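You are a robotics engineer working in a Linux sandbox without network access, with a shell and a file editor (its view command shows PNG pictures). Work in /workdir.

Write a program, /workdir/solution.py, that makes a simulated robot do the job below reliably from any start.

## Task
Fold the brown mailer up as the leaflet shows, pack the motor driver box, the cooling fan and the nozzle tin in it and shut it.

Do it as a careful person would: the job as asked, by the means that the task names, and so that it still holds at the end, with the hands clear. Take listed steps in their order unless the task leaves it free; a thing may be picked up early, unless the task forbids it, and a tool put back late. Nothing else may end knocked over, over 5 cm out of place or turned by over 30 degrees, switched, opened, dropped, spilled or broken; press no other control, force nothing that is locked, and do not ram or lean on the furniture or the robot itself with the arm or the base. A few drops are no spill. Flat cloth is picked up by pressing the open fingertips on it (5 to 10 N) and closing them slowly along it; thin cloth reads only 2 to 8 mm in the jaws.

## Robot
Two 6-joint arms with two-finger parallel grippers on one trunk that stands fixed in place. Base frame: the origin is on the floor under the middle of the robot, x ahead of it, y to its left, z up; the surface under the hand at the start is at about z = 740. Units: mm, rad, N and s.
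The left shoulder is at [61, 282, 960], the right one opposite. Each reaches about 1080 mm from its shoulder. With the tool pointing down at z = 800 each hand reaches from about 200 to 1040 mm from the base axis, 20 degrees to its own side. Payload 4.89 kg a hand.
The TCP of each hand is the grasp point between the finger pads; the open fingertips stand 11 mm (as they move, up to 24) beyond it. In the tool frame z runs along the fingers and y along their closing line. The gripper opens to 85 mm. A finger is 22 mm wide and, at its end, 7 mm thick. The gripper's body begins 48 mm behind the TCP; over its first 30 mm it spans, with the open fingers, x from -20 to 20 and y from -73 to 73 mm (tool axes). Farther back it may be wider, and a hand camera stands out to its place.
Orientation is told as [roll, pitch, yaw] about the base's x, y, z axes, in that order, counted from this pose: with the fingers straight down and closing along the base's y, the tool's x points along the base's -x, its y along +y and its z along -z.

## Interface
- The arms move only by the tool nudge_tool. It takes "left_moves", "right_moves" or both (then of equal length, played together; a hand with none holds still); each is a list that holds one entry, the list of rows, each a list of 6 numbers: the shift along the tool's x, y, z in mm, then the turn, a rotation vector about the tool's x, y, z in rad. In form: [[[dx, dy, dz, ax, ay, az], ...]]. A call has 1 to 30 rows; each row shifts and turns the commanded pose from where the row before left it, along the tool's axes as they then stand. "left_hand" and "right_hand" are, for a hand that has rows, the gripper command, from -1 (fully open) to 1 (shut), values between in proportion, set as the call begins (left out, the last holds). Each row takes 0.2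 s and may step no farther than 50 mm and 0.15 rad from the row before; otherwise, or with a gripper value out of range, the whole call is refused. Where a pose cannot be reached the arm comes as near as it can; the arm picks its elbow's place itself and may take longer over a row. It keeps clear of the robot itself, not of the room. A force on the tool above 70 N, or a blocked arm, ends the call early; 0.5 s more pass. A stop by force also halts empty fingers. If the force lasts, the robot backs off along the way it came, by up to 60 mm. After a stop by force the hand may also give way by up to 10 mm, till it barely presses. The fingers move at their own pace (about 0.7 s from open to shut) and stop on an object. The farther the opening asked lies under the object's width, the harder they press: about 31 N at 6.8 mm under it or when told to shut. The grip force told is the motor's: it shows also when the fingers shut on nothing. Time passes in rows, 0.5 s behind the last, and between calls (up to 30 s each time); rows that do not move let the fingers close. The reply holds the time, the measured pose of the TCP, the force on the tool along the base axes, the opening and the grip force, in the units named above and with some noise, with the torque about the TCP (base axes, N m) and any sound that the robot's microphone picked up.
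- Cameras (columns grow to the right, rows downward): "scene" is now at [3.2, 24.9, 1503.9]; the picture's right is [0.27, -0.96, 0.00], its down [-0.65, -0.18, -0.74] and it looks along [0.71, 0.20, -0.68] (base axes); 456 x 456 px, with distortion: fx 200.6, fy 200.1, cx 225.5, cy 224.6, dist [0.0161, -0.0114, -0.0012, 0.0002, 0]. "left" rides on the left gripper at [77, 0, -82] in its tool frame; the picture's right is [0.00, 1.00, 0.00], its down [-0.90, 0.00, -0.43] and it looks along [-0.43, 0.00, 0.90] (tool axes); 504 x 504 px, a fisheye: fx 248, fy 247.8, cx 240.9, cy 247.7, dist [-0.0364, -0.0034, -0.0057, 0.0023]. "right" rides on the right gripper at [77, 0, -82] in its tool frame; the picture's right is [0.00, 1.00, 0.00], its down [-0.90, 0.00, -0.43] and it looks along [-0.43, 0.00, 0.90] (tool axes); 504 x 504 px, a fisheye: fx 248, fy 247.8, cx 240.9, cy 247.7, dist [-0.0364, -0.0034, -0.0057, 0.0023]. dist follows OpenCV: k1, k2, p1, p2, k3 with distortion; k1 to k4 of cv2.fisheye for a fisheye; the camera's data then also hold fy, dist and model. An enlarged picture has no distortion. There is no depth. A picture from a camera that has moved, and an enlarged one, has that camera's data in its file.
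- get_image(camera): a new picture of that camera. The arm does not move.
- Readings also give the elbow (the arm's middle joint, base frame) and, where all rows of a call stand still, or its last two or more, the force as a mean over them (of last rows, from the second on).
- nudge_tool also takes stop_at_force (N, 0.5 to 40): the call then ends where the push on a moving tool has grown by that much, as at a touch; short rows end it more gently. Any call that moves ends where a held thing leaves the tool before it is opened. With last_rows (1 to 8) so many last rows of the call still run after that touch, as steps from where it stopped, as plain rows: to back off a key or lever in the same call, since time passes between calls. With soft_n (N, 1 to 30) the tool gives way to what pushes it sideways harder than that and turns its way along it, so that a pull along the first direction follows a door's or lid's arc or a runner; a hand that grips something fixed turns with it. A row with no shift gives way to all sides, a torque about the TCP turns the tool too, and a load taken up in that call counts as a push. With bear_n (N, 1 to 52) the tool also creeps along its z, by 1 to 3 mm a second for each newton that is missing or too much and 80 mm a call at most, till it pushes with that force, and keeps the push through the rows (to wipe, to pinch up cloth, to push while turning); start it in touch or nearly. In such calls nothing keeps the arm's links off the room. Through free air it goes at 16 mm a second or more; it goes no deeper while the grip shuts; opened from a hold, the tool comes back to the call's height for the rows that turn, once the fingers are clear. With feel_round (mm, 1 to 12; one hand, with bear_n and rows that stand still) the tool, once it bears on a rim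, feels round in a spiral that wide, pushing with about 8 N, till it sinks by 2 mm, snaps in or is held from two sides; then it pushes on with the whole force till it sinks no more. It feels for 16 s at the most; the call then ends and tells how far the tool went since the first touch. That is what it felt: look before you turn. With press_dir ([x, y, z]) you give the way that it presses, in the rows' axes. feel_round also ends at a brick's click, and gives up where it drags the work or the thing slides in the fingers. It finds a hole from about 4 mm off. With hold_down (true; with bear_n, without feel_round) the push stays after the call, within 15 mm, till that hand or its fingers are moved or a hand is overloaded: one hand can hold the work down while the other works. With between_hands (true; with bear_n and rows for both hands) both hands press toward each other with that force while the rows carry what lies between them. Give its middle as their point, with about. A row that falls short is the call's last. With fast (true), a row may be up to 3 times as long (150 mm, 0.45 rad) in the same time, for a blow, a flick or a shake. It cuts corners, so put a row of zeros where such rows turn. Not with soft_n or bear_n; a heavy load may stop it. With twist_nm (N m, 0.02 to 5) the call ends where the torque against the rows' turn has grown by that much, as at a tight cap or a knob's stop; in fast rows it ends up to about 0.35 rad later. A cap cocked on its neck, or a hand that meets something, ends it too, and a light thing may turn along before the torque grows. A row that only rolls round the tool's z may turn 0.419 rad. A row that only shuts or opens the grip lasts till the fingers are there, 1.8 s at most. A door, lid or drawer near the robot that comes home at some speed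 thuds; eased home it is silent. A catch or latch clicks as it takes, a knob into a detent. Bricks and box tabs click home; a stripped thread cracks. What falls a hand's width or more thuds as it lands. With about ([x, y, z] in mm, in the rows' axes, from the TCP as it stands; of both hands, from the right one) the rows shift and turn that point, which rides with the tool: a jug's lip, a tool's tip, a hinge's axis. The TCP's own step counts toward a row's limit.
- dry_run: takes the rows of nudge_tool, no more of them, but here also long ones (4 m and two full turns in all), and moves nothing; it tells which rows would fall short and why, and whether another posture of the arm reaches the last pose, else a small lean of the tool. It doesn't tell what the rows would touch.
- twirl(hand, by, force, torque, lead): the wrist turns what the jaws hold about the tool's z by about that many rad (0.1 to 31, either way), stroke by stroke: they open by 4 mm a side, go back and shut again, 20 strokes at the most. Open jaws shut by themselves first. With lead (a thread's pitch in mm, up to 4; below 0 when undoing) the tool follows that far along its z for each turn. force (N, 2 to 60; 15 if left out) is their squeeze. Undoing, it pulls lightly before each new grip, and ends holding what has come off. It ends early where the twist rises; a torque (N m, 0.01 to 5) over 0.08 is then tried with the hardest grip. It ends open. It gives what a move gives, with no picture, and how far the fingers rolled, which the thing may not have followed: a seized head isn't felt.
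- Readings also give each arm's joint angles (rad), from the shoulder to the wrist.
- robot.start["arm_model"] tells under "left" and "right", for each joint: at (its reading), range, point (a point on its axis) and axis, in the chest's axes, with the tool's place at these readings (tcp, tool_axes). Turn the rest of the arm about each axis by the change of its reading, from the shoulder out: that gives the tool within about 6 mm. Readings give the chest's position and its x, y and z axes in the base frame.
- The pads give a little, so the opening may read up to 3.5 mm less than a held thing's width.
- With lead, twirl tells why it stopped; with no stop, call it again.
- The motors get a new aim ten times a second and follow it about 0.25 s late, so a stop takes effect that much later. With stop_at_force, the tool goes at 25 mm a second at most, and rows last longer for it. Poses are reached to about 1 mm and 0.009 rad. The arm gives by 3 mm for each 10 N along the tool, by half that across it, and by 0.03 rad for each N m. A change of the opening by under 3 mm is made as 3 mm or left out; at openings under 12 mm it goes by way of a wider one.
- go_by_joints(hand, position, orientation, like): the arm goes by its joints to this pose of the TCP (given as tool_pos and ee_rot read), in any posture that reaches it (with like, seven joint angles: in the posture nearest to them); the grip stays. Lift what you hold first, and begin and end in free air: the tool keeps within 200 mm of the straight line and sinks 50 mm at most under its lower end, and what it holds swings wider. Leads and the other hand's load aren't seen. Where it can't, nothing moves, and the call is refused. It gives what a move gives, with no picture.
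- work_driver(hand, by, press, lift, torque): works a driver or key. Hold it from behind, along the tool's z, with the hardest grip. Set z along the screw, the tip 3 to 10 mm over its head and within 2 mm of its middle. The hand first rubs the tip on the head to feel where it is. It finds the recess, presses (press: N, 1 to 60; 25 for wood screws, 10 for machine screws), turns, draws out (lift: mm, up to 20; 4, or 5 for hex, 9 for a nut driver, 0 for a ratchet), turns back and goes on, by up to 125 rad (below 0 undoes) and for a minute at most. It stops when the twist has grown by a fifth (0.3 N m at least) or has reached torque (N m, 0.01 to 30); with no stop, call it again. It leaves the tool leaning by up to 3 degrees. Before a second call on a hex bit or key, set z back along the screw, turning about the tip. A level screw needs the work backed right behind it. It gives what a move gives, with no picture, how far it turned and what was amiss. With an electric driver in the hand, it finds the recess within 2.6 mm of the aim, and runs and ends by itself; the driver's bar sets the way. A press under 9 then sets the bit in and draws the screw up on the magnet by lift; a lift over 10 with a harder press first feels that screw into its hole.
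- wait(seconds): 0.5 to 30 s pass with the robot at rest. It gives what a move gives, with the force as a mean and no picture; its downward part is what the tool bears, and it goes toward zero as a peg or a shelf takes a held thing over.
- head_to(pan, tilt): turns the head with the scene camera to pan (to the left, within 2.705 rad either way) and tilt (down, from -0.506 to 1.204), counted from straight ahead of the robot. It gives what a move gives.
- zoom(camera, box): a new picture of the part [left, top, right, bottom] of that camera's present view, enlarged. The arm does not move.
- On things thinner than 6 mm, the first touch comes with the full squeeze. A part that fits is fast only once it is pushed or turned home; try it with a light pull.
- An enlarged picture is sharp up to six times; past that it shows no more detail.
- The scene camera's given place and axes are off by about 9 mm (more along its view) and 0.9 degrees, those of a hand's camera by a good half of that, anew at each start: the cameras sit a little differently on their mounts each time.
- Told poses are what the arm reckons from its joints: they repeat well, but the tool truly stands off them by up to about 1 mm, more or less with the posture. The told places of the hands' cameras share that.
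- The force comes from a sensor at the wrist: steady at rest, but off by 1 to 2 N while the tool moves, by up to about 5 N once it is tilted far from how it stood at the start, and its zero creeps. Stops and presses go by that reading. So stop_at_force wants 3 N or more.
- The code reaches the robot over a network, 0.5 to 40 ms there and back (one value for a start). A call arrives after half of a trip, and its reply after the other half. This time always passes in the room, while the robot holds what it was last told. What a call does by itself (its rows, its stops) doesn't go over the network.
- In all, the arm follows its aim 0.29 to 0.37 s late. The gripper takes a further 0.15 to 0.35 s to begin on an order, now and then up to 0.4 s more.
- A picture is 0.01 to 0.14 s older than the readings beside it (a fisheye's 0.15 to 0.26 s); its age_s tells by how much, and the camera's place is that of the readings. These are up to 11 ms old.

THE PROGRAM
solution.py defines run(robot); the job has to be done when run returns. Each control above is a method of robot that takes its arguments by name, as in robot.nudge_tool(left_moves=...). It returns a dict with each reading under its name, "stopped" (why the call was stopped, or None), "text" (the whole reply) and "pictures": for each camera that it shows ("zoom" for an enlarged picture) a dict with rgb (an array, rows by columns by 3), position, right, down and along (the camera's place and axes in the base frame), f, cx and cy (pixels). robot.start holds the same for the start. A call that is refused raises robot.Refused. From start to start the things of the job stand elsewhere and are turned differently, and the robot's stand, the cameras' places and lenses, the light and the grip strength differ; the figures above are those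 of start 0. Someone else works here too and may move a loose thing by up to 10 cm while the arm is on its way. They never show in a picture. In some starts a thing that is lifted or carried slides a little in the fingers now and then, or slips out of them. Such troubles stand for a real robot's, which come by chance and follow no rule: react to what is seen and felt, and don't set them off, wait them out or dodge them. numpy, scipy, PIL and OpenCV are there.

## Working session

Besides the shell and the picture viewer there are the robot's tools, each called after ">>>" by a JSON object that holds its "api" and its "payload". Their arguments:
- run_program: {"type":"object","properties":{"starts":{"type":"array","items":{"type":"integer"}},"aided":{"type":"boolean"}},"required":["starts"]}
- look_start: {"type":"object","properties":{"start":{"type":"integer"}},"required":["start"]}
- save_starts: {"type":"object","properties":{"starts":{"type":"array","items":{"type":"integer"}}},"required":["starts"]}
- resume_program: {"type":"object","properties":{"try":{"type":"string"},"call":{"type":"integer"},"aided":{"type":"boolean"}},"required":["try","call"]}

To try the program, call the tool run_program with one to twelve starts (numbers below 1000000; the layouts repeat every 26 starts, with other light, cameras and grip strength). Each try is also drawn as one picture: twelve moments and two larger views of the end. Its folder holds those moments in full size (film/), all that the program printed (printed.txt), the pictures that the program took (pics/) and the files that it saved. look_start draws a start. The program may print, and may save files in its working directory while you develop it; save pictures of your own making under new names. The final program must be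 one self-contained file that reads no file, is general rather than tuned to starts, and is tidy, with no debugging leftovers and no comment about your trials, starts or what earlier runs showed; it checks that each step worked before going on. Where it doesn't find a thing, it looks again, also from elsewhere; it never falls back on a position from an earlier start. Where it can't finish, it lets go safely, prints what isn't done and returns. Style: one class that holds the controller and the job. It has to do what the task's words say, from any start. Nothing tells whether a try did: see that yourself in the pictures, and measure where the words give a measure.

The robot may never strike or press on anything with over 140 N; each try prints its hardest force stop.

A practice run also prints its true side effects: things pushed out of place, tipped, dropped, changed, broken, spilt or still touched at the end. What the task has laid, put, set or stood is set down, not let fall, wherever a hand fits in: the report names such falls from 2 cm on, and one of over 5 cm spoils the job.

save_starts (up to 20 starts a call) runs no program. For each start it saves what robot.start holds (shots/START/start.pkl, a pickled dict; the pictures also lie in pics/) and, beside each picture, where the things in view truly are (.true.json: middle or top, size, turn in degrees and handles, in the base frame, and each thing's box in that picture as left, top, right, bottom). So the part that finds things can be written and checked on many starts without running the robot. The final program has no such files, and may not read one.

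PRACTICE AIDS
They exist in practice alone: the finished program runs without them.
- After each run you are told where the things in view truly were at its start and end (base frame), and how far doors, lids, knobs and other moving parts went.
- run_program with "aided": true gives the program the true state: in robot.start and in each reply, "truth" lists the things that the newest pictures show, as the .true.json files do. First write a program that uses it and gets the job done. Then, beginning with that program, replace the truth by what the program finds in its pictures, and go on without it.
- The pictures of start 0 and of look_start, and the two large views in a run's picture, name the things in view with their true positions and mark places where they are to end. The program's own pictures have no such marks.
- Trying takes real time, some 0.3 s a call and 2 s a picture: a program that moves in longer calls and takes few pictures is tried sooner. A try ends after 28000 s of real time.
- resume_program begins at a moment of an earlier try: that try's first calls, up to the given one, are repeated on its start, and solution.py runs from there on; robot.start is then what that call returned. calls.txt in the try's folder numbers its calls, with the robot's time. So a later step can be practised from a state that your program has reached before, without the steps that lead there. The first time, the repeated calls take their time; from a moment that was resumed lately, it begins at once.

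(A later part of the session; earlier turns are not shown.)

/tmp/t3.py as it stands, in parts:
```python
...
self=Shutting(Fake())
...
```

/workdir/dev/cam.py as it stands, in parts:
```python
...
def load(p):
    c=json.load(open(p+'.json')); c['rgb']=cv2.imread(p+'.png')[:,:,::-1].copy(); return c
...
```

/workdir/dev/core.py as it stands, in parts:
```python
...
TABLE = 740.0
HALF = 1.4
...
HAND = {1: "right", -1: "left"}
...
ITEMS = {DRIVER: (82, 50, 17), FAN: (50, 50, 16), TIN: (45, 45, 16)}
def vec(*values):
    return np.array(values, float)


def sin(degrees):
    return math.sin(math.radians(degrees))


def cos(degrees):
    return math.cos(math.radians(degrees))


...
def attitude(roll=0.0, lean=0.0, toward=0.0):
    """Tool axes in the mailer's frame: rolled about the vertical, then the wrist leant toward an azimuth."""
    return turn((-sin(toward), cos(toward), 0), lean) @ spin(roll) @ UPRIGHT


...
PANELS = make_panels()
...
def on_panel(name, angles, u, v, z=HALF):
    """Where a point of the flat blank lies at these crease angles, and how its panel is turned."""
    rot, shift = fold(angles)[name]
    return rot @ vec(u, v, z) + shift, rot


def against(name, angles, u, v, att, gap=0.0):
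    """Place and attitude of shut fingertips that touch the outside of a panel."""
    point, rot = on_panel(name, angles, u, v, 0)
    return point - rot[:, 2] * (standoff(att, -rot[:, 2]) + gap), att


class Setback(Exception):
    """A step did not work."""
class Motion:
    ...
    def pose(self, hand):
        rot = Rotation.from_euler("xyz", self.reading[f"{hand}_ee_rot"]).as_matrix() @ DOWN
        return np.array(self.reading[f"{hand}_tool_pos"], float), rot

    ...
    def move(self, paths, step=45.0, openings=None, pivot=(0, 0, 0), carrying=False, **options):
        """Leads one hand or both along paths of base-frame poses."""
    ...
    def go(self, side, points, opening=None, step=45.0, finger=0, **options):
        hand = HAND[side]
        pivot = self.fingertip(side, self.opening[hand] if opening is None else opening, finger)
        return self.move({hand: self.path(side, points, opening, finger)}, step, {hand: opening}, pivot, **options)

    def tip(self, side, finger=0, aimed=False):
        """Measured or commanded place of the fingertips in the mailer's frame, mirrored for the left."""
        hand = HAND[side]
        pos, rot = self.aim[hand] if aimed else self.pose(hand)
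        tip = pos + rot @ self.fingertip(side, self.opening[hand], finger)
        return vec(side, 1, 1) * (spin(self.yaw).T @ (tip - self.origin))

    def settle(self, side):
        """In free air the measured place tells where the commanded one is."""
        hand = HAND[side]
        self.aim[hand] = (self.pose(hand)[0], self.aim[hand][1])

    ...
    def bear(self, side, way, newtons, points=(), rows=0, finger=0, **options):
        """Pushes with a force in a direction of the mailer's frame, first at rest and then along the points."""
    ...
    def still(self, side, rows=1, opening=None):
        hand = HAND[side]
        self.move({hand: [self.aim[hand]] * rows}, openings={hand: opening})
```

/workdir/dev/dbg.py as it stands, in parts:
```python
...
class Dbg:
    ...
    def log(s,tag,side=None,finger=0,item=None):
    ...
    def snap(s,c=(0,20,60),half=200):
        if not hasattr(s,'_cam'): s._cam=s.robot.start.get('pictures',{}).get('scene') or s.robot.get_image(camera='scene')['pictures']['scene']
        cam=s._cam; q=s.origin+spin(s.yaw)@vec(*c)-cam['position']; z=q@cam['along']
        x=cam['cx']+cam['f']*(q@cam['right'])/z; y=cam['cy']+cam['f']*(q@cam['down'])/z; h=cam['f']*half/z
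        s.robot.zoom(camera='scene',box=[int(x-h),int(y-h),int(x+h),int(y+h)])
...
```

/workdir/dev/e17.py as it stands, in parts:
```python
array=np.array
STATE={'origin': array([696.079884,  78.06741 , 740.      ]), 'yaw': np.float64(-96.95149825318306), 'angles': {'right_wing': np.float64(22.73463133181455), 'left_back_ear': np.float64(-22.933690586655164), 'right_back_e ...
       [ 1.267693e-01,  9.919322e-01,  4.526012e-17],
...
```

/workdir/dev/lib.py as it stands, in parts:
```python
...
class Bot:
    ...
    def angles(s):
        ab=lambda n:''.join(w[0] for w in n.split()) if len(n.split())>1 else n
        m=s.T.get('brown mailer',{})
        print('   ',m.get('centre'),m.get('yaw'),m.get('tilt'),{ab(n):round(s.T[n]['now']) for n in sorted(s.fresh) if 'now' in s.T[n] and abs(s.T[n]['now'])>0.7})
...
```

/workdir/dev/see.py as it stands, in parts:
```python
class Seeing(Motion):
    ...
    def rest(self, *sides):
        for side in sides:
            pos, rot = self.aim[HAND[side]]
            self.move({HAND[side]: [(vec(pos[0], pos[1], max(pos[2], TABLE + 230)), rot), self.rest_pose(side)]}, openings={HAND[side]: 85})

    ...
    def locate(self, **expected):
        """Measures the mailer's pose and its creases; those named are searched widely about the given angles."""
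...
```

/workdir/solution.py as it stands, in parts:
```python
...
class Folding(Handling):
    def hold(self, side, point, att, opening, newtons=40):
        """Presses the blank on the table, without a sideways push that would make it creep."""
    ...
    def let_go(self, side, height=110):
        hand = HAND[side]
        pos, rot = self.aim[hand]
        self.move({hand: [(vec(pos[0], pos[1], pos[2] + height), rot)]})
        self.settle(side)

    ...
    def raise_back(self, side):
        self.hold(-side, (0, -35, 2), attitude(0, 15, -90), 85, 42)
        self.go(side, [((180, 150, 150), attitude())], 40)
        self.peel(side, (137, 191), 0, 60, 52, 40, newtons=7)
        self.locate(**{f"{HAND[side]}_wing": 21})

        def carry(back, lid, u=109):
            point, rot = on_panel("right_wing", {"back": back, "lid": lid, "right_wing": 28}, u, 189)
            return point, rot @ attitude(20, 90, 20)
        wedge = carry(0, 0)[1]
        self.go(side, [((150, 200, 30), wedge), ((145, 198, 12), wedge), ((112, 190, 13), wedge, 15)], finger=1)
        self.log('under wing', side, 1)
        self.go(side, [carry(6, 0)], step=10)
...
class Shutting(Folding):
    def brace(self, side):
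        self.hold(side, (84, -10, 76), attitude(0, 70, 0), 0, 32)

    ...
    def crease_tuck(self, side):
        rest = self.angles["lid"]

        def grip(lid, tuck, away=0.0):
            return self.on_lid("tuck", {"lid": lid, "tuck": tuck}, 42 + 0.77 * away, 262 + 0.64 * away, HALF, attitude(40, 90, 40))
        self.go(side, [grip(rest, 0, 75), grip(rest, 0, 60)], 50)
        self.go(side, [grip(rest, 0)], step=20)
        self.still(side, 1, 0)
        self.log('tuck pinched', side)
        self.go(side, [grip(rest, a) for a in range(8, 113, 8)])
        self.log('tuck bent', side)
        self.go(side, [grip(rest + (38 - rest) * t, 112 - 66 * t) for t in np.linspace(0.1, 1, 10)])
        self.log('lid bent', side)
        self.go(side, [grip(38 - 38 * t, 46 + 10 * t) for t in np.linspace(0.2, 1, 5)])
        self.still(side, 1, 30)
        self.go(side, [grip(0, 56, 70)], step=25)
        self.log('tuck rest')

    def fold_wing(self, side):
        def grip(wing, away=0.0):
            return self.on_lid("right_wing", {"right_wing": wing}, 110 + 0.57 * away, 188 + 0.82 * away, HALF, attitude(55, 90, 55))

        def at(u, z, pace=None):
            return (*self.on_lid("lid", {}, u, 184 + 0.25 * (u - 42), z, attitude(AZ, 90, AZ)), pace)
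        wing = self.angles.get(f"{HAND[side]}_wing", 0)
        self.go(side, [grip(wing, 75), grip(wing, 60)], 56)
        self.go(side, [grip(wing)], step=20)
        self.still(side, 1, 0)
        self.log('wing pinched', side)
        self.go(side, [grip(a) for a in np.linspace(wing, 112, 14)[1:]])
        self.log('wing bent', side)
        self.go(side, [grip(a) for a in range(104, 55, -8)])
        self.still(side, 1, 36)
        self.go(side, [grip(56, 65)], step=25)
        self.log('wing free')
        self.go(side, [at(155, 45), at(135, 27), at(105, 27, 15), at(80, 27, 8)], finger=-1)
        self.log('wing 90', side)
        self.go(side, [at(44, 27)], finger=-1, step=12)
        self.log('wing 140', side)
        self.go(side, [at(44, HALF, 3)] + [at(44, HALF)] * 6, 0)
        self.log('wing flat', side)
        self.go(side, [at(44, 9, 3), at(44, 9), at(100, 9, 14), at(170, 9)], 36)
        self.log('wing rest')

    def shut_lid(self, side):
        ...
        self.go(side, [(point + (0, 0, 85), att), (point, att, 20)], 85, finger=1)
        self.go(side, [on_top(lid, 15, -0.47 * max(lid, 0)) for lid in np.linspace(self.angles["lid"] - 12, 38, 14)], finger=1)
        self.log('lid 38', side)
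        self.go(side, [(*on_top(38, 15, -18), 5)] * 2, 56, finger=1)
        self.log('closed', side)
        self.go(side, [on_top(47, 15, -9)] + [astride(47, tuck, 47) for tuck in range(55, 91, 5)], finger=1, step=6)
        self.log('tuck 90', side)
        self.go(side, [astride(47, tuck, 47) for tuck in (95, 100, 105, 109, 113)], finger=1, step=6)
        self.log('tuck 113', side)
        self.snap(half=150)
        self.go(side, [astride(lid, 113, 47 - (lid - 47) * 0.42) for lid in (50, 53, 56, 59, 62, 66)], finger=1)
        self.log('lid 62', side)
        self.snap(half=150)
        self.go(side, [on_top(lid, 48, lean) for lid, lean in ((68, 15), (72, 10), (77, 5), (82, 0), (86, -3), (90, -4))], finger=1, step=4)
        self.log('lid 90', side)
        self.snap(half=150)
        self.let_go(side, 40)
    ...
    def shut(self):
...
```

View /tmp/a.png

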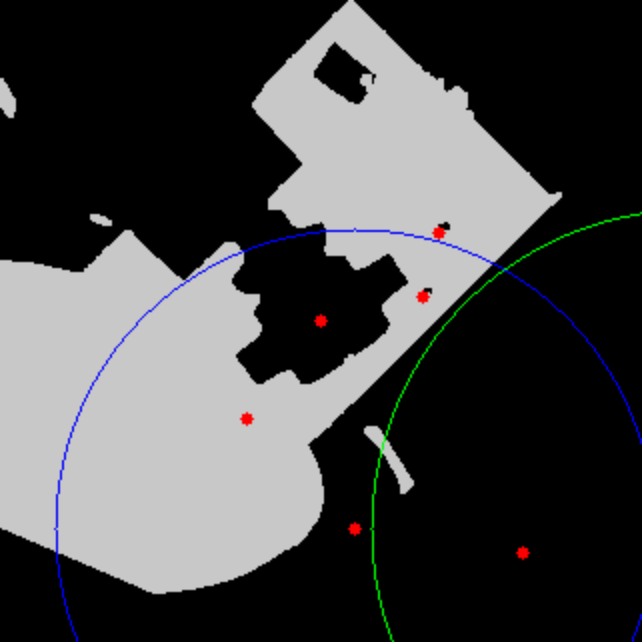

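```bash
cd /workdir && mkdir -p dev/old && cp dev/core.py dev/see.py dev/items.py dev/fold.py dev/lid.py dev/old/ && cat > dev/fold.py <<'E'


class Folding(Handling):
    def pin(self, side):
        """Lets this hand hold the half-built tray down while the other works on its own side."""
        if f"{HAND[side]}_outer" in self.locked:
            self.hold(side, RIDGE, attitude(), 0, 42)
        else:
            self.hold(side, (45, 29, 2), attitude(0, 25, -15), 0, 42)

    def expect(self, name, angle, least):
        """Looks whether a crease has stayed bent."""
        self.locate(**{name: angle})
        if self.angles[name] < least:
            raise Setback(f"the {name.replace('_', ' ')} stands at only {self.angles[name]:.0f} degrees")

    def pinch(self, side):
        self.still(side, 1, 0)
        self.log('pinched', side)
        if not 1 < self.width(side) < 8:
            raise Setback("the card is not between the fingers")

    def peel(self, side, name, edge, azimuth, length, angle, finger=1, newtons=8):
        """Bends a flat flap up by pushing one fingertip against its edge, so that it stays a little raised."""
        if self.angles.get(name, 0) > 16:
            return
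        edge, out = vec(*edge, 0), vec(cos(azimuth), sin(azimuth), 0)
        att = attitude(azimuth if finger > 0 else azimuth + 180, 6, azimuth)
        self.go(side, [(edge + 7 * out + 50 * UP, att), (edge + 7 * out + 8 * UP, att, 25)], 40, finger=finger)
        self.settle(side)
        self.go(side, [(edge + 7 * out - 1.3 * UP, att, 5), (edge - 1.5 * out - 1.3 * UP, att, 4.5)], finger=finger)
        self.bear(side, -out, newtons, rows=5)
        self.log('edge', side, finger)
        start = self.tip(side, finger, aimed=True)
        steps = [2, 5, 9, 14, *np.linspace(20, angle, int((angle - 20) / 6) + 1)]
        arc = [(start + length * ((cos(a) - 1) * out + sin(a) * UP), att) for a in steps]
        self.bear(side, -out * cos(angle / 2) - UP * sin(angle / 2), newtons, arc, finger=finger)
        self.log('peeled', side, finger)
        off = self.tip(side, finger, aimed=True) + 15 * out + 8 * UP
        self.go(side, [(off, att), (edge + 14 * out + 55 * UP, att)], finger=finger)
        self.settle(side)
        self.expect(name, 21, 13)

    def lift_back(self):
        """Takes the lid by its right wing and carries the back wall past upright with it."""
        def carry(back, lid):
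            point, rot = on_panel("right_wing", {"back": back, "lid": lid, "right_wing": 28}, 109, 189)
            return point, rot @ attitude(20, 90, 20)
        self.go(1, [((180, 150, 150), attitude())], 40)
        self.peel(1, "right_wing", (137, 191), 0, 60, 52, newtons=7)
        wedge = carry(0, 0)[1]
        self.go(1, [((150, 200, 30), wedge), ((145, 198, 12), wedge), ((112, 190, 13), wedge, 15)], finger=1)
        self.go(1, [carry(6, 0)], step=10)
        self.pinch(1)
        self.go(1, [carry(back, -0.33 * (back - 6)) for back in range(12, 103, 6)])
        self.log('carried', 1)
        self.go(1, [carry(back, lid) for back, lid in ((90, -27), (75, -20), (60, -15), (50, -12))])
        self.still(1, 1, 40)
        point, att = carry(50, -12)
        self.go(1, [(point - 50 * att[:, 2], att)])
        self.angles["lid"] = -8
        self.expect("back", 42, 25)

    def raise_back(self):
        """Presses the back wall far over, so that it springs back to nearly upright."""
        def stick(lean, toward):
            return attitude(toward - 90, lean, toward)

        def behind(back, lean, toward, u=64, gap=0.0):
            return against("back", {"back": back}, u, 114.5, stick(lean, toward), gap)
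        self.hold(-1, (0, -35, 2), attitude(0, 15, -90), 85, 42)
        if self.angles.get("back", 0) < 25:
            self.lift_back()
        self.go(1, [((165, 160, 90), stick(64, 20)), ((160, 160, 35), stick(66, 20))], 0)
        self.settle(1)
        self.go(1, [((64, 150, 35), stick(66, 20))], step=25)
        self.go(1, [((64, 140, 70), stick(68, 24)), ((64, 112, 98), stick(66, 33)), ((64, 85, 105), stick(64, 35))], step=12)
        sweep = [behind(80, 62, 38), behind(95, 58, 42, 60), behind(110, 52, 48, 52), behind(125, 46, 55, 44), behind(138, 40, 62, 38)]
        self.go(1, sweep, step=12)
        self.bear(1, -UP, 42, rows=20)
        self.log('pressed', 1)
        away = [behind(85, 60, 40, 64, 10), ((90, 125, 55), stick(62, 35)), ((170, 125, 55), stick(62, 25))]
        self.go(1, sweep[:0:-1] + away, step=20)
        self.settle(1)
        self.angles.update(left_back_ear=-20, right_back_ear=-20, lid=-27)
        self.expect("back", 76, 68)

    def raise_front(self):
        def under(front):
            return on_panel("front", {"front": front}, 30, -116.5, 0)[0], wedge

        def push(front, lean, gap=0.0):
            return against("front", {"front": front}, 30, -116.5, attitude(90, lean, -90), gap)
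        wedge = attitude(90, 60, -90)
        self.pin(-1)
        self.go(1, [((190, 0, 130), attitude(20, 30, 0)), ((60, -135, 130), attitude(90, 6, -90))], 40)
        self.peel(1, "front", (30, -125.5), -90, 69, 55, finger=-1)
        self.go(1, [((30, -139, 25), wedge), ((30, -132, 12), wedge), ((30, -110, 13), wedge)], finger=-1, step=15)
        self.go(1, [under(a) for a in range(30, 111, 10)] + [((30, -110, 62), wedge)], finger=-1)
        self.go(1, [push(55, 60, 15)], 0)
        sweep = [push(a, 60 - (a - 60) * 0.5) for a in range(60, 141, 10)]
        self.go(1, sweep)
        self.bear(1, -UP, 36, rows=20)
        self.log('pressed', 1)
        self.go(1, sweep[:2:-1] + [push(80, 50, 15), ((45, -115, 55), attitude(80, 50, -80))])
        self.settle(1)
        self.angles.update(left_front_ear=-41, right_front_ear=-41)
        self.expect("front", 88, 76)

    def fold_ear(self, side, wall):
        """Pushes an ear flat against its wall; it springs back to square."""
        def push(ear, gap=0.0):
            toward = end * np.interp(ear, (5, 20, 110, 170), (15, 0, 0, -27))
            att = attitude(toward, np.interp(ear, (90, 150), (50, 35)), toward)
            return against(f"right_{wall}_ear", {wall: 84, f"right_{wall}_ear": ear}, 123, end * 71, att, gap)
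        end, att = 1 if wall == "back" else -1, None
        att = push(-15)[1]
        self.pin(-side)
        self.go(side, [((170, end * 118, 50), att), ((152, end * 116, 20), att), ((114, end * 112, 16), att)], 0)
        self.go(side, [push(ear) for ear in (*range(-15, 162, 16), 170, 170)], step=14)
        self.log(wall + ' ear', side)
        self.go(side, [push(150, 2), push(125, 3), push(100, 5), push(75, 8), ((165, end * 20, 45), attitude(0, 50, 0))])
        self.expect(f"{HAND[side]}_{wall}_ear", 88, 70)

    def straighten_front(self, side):
        def push(front, gap=0.0):
            return against("front", {"front": front}, 60, -112, attitude(45, 45, -45), gap)
        self.go(side, [((150, -85, 70), attitude(20, 45, -20)), push(78, 15)], 0)
        self.go(side, [push(78), push(86), push(94), push(94)], step=8)
        self.go(side, [push(80, 12), ((160, -80, 70), attitude(20, 45, -20))])

    def curl_side(self, side):
        """Lifts the inner wall's free edge and leads it over the tray, so that the side stays curled."""
        wedge = attitude(0, 60, 0)
        curl = [(207, 35, 60), (196, 60, 60), (178, 80, 60), (155, 98, 60), (130, 110, 60), (105, 114, 55), (80, 112, 50),
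                (60, 104, 45), (45, 90, 40), (36, 72, 35), (36, 55, 30)]
        curl = [((u, 0, z), attitude(0, lean, 0)) for u, z, lean in curl]
        self.go(side, [((240, 0, 70), attitude(0, 6, 0))], 40)
        self.peel(side, f"{HAND[side]}_inner", (230.5, 0), 0, 69.5, 70)
        self.go(side, [((244, 0, 25), wedge), ((238, 0, 11), wedge), ((207, 0, 12), wedge)] + curl, finger=1, step=15)
        self.log('curled', side, 1)
        self.go(side, curl[-2:4:-1] + [((160, 0, 115), wedge), ((185, 0, 45), wedge)], finger=1, step=30)
        self.angles.update({f"{HAND[side]}_inner": 58, f"{HAND[side]}_top": 5})
        self.log('curl rest')
        self.expect(f"{HAND[side]}_outer", 40, 20)

    def pinch_side(self, side):
        """Raises the outer wall and works the jaws down over it and the inner wall."""
        roll = [(165, 0, 35, 60), (128, 5, 40, 60), (112, 10, 52, 60), (100, 15, 57, 60), (91, 20, 58, 55), (90.5, 27, 56, 30),
                (90.5, 27, 50, 10), (90.5, 27, 46, 0)]
        self.go(side, [((u, v, z), attitude(0, lean, 0)) for u, v, z, lean in roll], 56, finger=1, step=15)
        self.log('rolled', side, 1)
        self.let_go(-side, 60)
        for opening, pace, way in ((56, 7, [(70.5, 46)]), (40, 5, [(70.5, 46), (70.5, 46), (70.5, 38), (77.5, 30)]),
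                                   (26, 4, [(77.5, 30), (77.5, 30), (77.5, 25), (81, 20)]), (0, 3, [(85.2, 20)] * 5)):
            self.go(side, [((u, 27, z), attitude()) for u, z in way], opening, pace)
        self.log('side pinched', side)
        self.angles.update({f"{HAND[side]}_outer": 90, f"{HAND[side]}_top": 53, f"{HAND[side]}_inner": 125})
        if not 6 < self.width(side) < 30:
            raise Setback(f"the {HAND[side]} walls are not between the fingers")

    def lock_side(self, side):
        """One hand keeps the inner wall's foot over the slots while the other presses the tabs home."""
        other, slant, inward = -side, attitude(0, 46, 0), vec(-1, 0, 0)
        self.go(other, [((10, -15, 100), attitude(0, 25, 0)), ((-10, -15, 80), slant)], 0)
        self.locate()
        self.correct_sight(side, self.tip(side)[0] + self.width(side) / 2 - 89.7)
        self.go(other, [((-45, -15, 40), slant), ((-66, -15, 16), slant, 20), ((-73, -15, 13), slant, 4)])
        self.settle(other)
        self.bear(other, inward, 10, rows=7)
        self.log('foot', other); self.log('  jaws', side)
        self.bear(other, -UP, 20, rows=8, hold_down=True)
        clicks = self.clicks
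        self.go(side, [((85, 27, 20), attitude())] * 3 + [((85, 27, 92), attitude(), 25)], 20)
        self.go(side, [((*RIDGE[:2], 88), attitude())] * 2 + [((*RIDGE[:2], 78), attitude(), 6)], 0)
        self.bear(side, -UP, 10, rows=6)
        self.holding[side] = RIDGE
        for _ in range(3):
            self.bear(side, -UP, 28, rows=6, hold_down=True)
            self.log('28', side)
            if self.clicks == clicks:
                self.go(other, [(self.tip(other) + (-1, 0, 2.5), slant, 5)])
                self.bear(other, inward, 10, rows=5)
            self.bear(side, -UP, 50, rows=8, hold_down=True)
            self.log('50', side)
            self.go(other, [(self.tip(other) + (2.5, 0, 1), slant, 5)] * 3)
            if self.clicks > clicks:
                break
        else:
            raise Setback(f"the {HAND[side]} tabs did not click")
        self.go(other, [((-55, -10, 22), slant, 15), ((-10, 0, 90), slant), ((90, 0, 130), attitude(0, 25, 0))])
        self.log('locked', side)

    def close_side(self, side):
        self.pin(-side)
        if self.angles.get(f"{HAND[side]}_outer", 0) < 20:
            self.straighten_front(side)
            self.curl_side(side)
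        self.pinch_side(side)
        self.lock_side(side)
        square = [f"{HAND[side]}_{name}" for name in ("outer", "top", "inner", "front_ear", "back_ear")]
        self.angles.update(dict.fromkeys(square, 90), front=89, back=89 if self.locked else 85)
        self.locked.update(square + ["front", "back"] * bool(self.locked))
        self.locate()
E
sed -i 's/        end, att = 1 if wall == "back" else -1, None/        end = 1 if wall == "back" else -1/' dev/fold.py
cat > dev/lid.py <<'E'


class Shutting(Folding):
    def on_lid(self, name, angles, u, v, z, att):
        point, rot = on_panel(name, {**self.angles, **angles}, u, v, z)
        return point, rot @ att

    def crease_tuck(self):
        """Bends the tuck flap over, and with it brings the lid upright."""
        def grip(lid, tuck, away=0.0):
            return self.on_lid("tuck", {"lid": lid, "tuck": tuck}, 42 + 0.77 * away, 262 + 0.64 * away, HALF, attitude(40, 90, 40))
        self.rest(1, -1)
        self.locate(lid=self.angles["lid"])
        self.brace(-1)
        lid, tuck = self.angles["lid"], self.angles.get("tuck", 0)
        self.go(1, [((200, 120, 250), attitude(0, 30, 30))])
        self.go(1, [grip(lid, tuck, 75), grip(lid, tuck, 60)], 50)
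        self.go(1, [grip(lid, tuck)], step=20)
        self.pinch(1)
        self.go(1, [grip(lid, a) for a in np.linspace(tuck, 112, 15)[1:]])
        self.go(1, [grip(lid + (38 - lid) * t, 112 - 66 * t) for t in np.linspace(0.1, 1, 10)])
        self.log('lid bent', 1)
        self.go(1, [grip(38 - 38 * t, 46 + 10 * t) for t in np.linspace(0.2, 1, 5)])
        self.still(1, 1, 30)
        self.go(1, [grip(0, 56, 70)], step=25)
        self.angles["tuck"] = 55
        self.expect("lid", 0, -15)
        self.expect("tuck", 55, 40)

    def fold_wing(self, side):
        """Bends a wing over between the fingers and then squeezes it flat on the lid; it springs back to square."""
        def grip(wing, away=0.0):
            return self.on_lid("right_wing", {"right_wing": wing}, 110 + 0.57 * away, 188 + 0.82 * away, HALF, attitude(55, 90, 55))

        def astride(u, z, pace=None):
            return (*self.on_lid("lid", {}, u, 184 + 0.25 * (u - 42), z, attitude(26, 90, 26)), pace)
        name = f"{HAND[side]}_wing"
        self.let_go(side, 60)
        self.go(side, [((215, 50, 210), attitude(0, 55, 10))])
        self.brace(-side)
        self.locate(**{"lid": self.angles["lid"], name: self.angles.get(name, 0)})
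        wing = self.angles[name]
        self.go(side, [grip(wing, 75), grip(wing, 60)], 56)
        self.go(side, [grip(wing)], step=20)
        self.go(side, [grip(wing)] * 4 + [grip(a) for a in np.linspace(wing, 120, 15)[1:]], 7)
        self.log('wing bent', side)
        self.go(side, [grip(a) for a in range(112, 55, -8)])
        self.still(side, 1, 36)
        self.go(side, [grip(56, 65)], step=25)
        self.expect(name, 56, 42)
        self.go(side, [astride(155, 45), astride(135, 27), astride(105, 27, 15), astride(80, 27, 8), astride(44, 27, 12)], finger=-1)
        self.log('wing 140', side)
        self.go(side, [astride(44, HALF, 3)] + [astride(44, HALF)] * 6, 0)
        self.log('wing flat', side)
        flat = 5 < self.width(side) < 12
        self.go(side, [astride(44, 9, 3), astride(44, 9), astride(100, 9, 14), astride(170, 9)], 36)
        self.expect(name, 94, 78)
        if not flat:
            raise Setback(f"the {HAND[side]} wing was not squeezed flat")

    def shut_lid(self):
        """One finger lowers the lid while the other keeps the tuck flap bent in; then the lid is pressed home."""
        def on_top(lid, back, lean):
            return self.on_lid("lid", {"lid": lid}, 0, 235.1 - back, 0, np.eye(3))[0], attitude(90, lean, -90)

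        def astride(lid, tuck, reach):
            front = self.on_lid("tuck", {"lid": lid, "tuck": tuck}, 0, 235.1 + reach, 0, np.eye(3))[0]
            corner, rot = self.on_lid("lid", {"lid": lid}, 0, 235.1, 0, np.eye(3))
            _, along, below = (front - corner) @ rot
            back = math.sqrt(56 ** 2 - below ** 2) - along
            _, ahead, up = front - on_top(lid, back, 0)[0]
            return on_top(lid, back, math.degrees(math.atan2(-up, -ahead)))
        self.brace(1)
        self.go(-1, [((190, 40, 260), attitude(30, 50, 20)), ((80, 40, 300), attitude(70, 10, 0))])
        if self.angles["lid"] < 65:
            begin = min(self.angles["lid"] - 12, 30)
            point, att = on_top(begin, 15, 0)
            self.go(-1, [(point + 85 * UP, att), (point, att, 20)], 85, finger=1)
            self.go(-1, [on_top(lid, 15, -0.47 * max(lid, 0)) for lid in np.linspace(begin, 38, 14)], finger=1)
            self.go(-1, [(*on_top(38, 15, -18), 5)] * 2, 56, finger=1)
            bend = [astride(47, tuck, 47) for tuck in (*range(55, 106, 5), 109, 113)]
            self.go(-1, [on_top(47, 15, -9)] + bend, finger=1, step=6)
            self.log('tuck 113', -1)
            self.go(-1, [astride(lid, 113, 47 - (lid - 47) * 0.42) for lid in (50, 53, 56, 59, 62, 66)], finger=1)
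            self.log('lid 66', -1)
            down = ((68, 15), (72, 10), (77, 5), (82, 0), (86, -3), (90, -4))
            self.go(-1, [on_top(lid, 48, lean) for lid, lean in down], finger=1, step=4)
            self.log('lid 90', -1)
            self.let_go(-1, 40)
        self.go(-1, [((0, -40, 125), attitude(90)), ((0, -40, 95), attitude(90), 15)], 0)
        self.bear(-1, -UP, 12, rows=14)
        self.log('lid pressed', -1)
        home = self.tip(-1)[2] < 75
        self.let_go(-1, 70)
        self.let_go(1, 60)
        self.rest(1, -1)
        self.angles["tuck"] = 90
        self.expect("lid", 90, 85)
        if not home:
            raise Setback("the lid does not go home")

    def withdraw(self):
        """Sets down what is carried and draws both hands back the way they point, the one that holds the mailer last."""
        for side in sorted(HAND, key=lambda side: side in self.holding):
            hand = HAND[side]
            with contextlib.suppress(Setback):
                if side in self.holding:
                    self.let_go(side, 80)
                elif self.load and self.load[1] == side:
                    self.put_back()
                elif self.pose(hand)[0][2] < TABLE + 260:
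                    pos, rot = self.pose(hand)
                    gripping = self.width(side) > self.opening[hand] + 1.5 or 0 < self.opening[hand] < 12
                    wider = min(85, self.width(side) + 14) if gripping else None
                    self.move({hand: [(pos, rot)] * 3 + [(pos - 90 * rot[:, 2], rot)]}, 15, {hand: wider})
            with contextlib.suppress(Setback):
                if self.table:
                    self.rest(side)

    def insist(self, step, *args):
        """Does a step; if it goes wrong, lets go, looks anew and does it again."""
        for _ in range(TRIES - 1):
            try:
                return step(*args)
            except Setback as trouble:
                print(f"Trying again, because {trouble}.")
                self.log('trouble'); self.snap()
                self.withdraw()
                if self.bare is not None:
                    self.locate(**{name: self.angles.get(name, 0) for name in PANELS if name not in self.locked | {"base"}})
        return step(*args)

    def run(self):
        steps = [("find the mailer and the items", self.survey)]
        steps += [(f"set the {name} aside", self.clear_away, name) for name in ITEMS]
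        steps += [("slide the blank within reach", self.drag), ("raise the back wall", self.raise_back), ("raise the front wall", self.raise_front)]
        for side, hand in HAND.items():
            steps += [(f"fold the {hand} {wall} ear in", self.fold_ear, side, wall) for wall in ("front", "back")]
            steps += [(f"roll and lock the {hand} side", self.close_side, side)]
        steps += [(f"pack the {name}", self.stow, name) for name in ITEMS]
        steps += [("check the items' places", self.check_items), ("fold the tuck flap", self.crease_tuck)]
        steps += [(f"fold the {hand} wing", self.fold_wing, side) for side, hand in HAND.items()]
        steps += [("shut the lid", self.shut_lid)]
        steps = self.pick_steps(steps)
        for done, (what, step, *args) in enumerate(steps):
            self.log('STEP ' + what)
            try:
                self.insist(step, *args)
            except (Setback, self.robot.Refused) as trouble:
                print(f"Stopped, because {trouble}. Not done: {'; '.join(what for what, *_ in steps[done:])}.")
                self.log('trouble'); self.snap()
                self.withdraw()
                return
        print("The mailer is folded, packed and shut.")
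E
```

```text
(no output)
```

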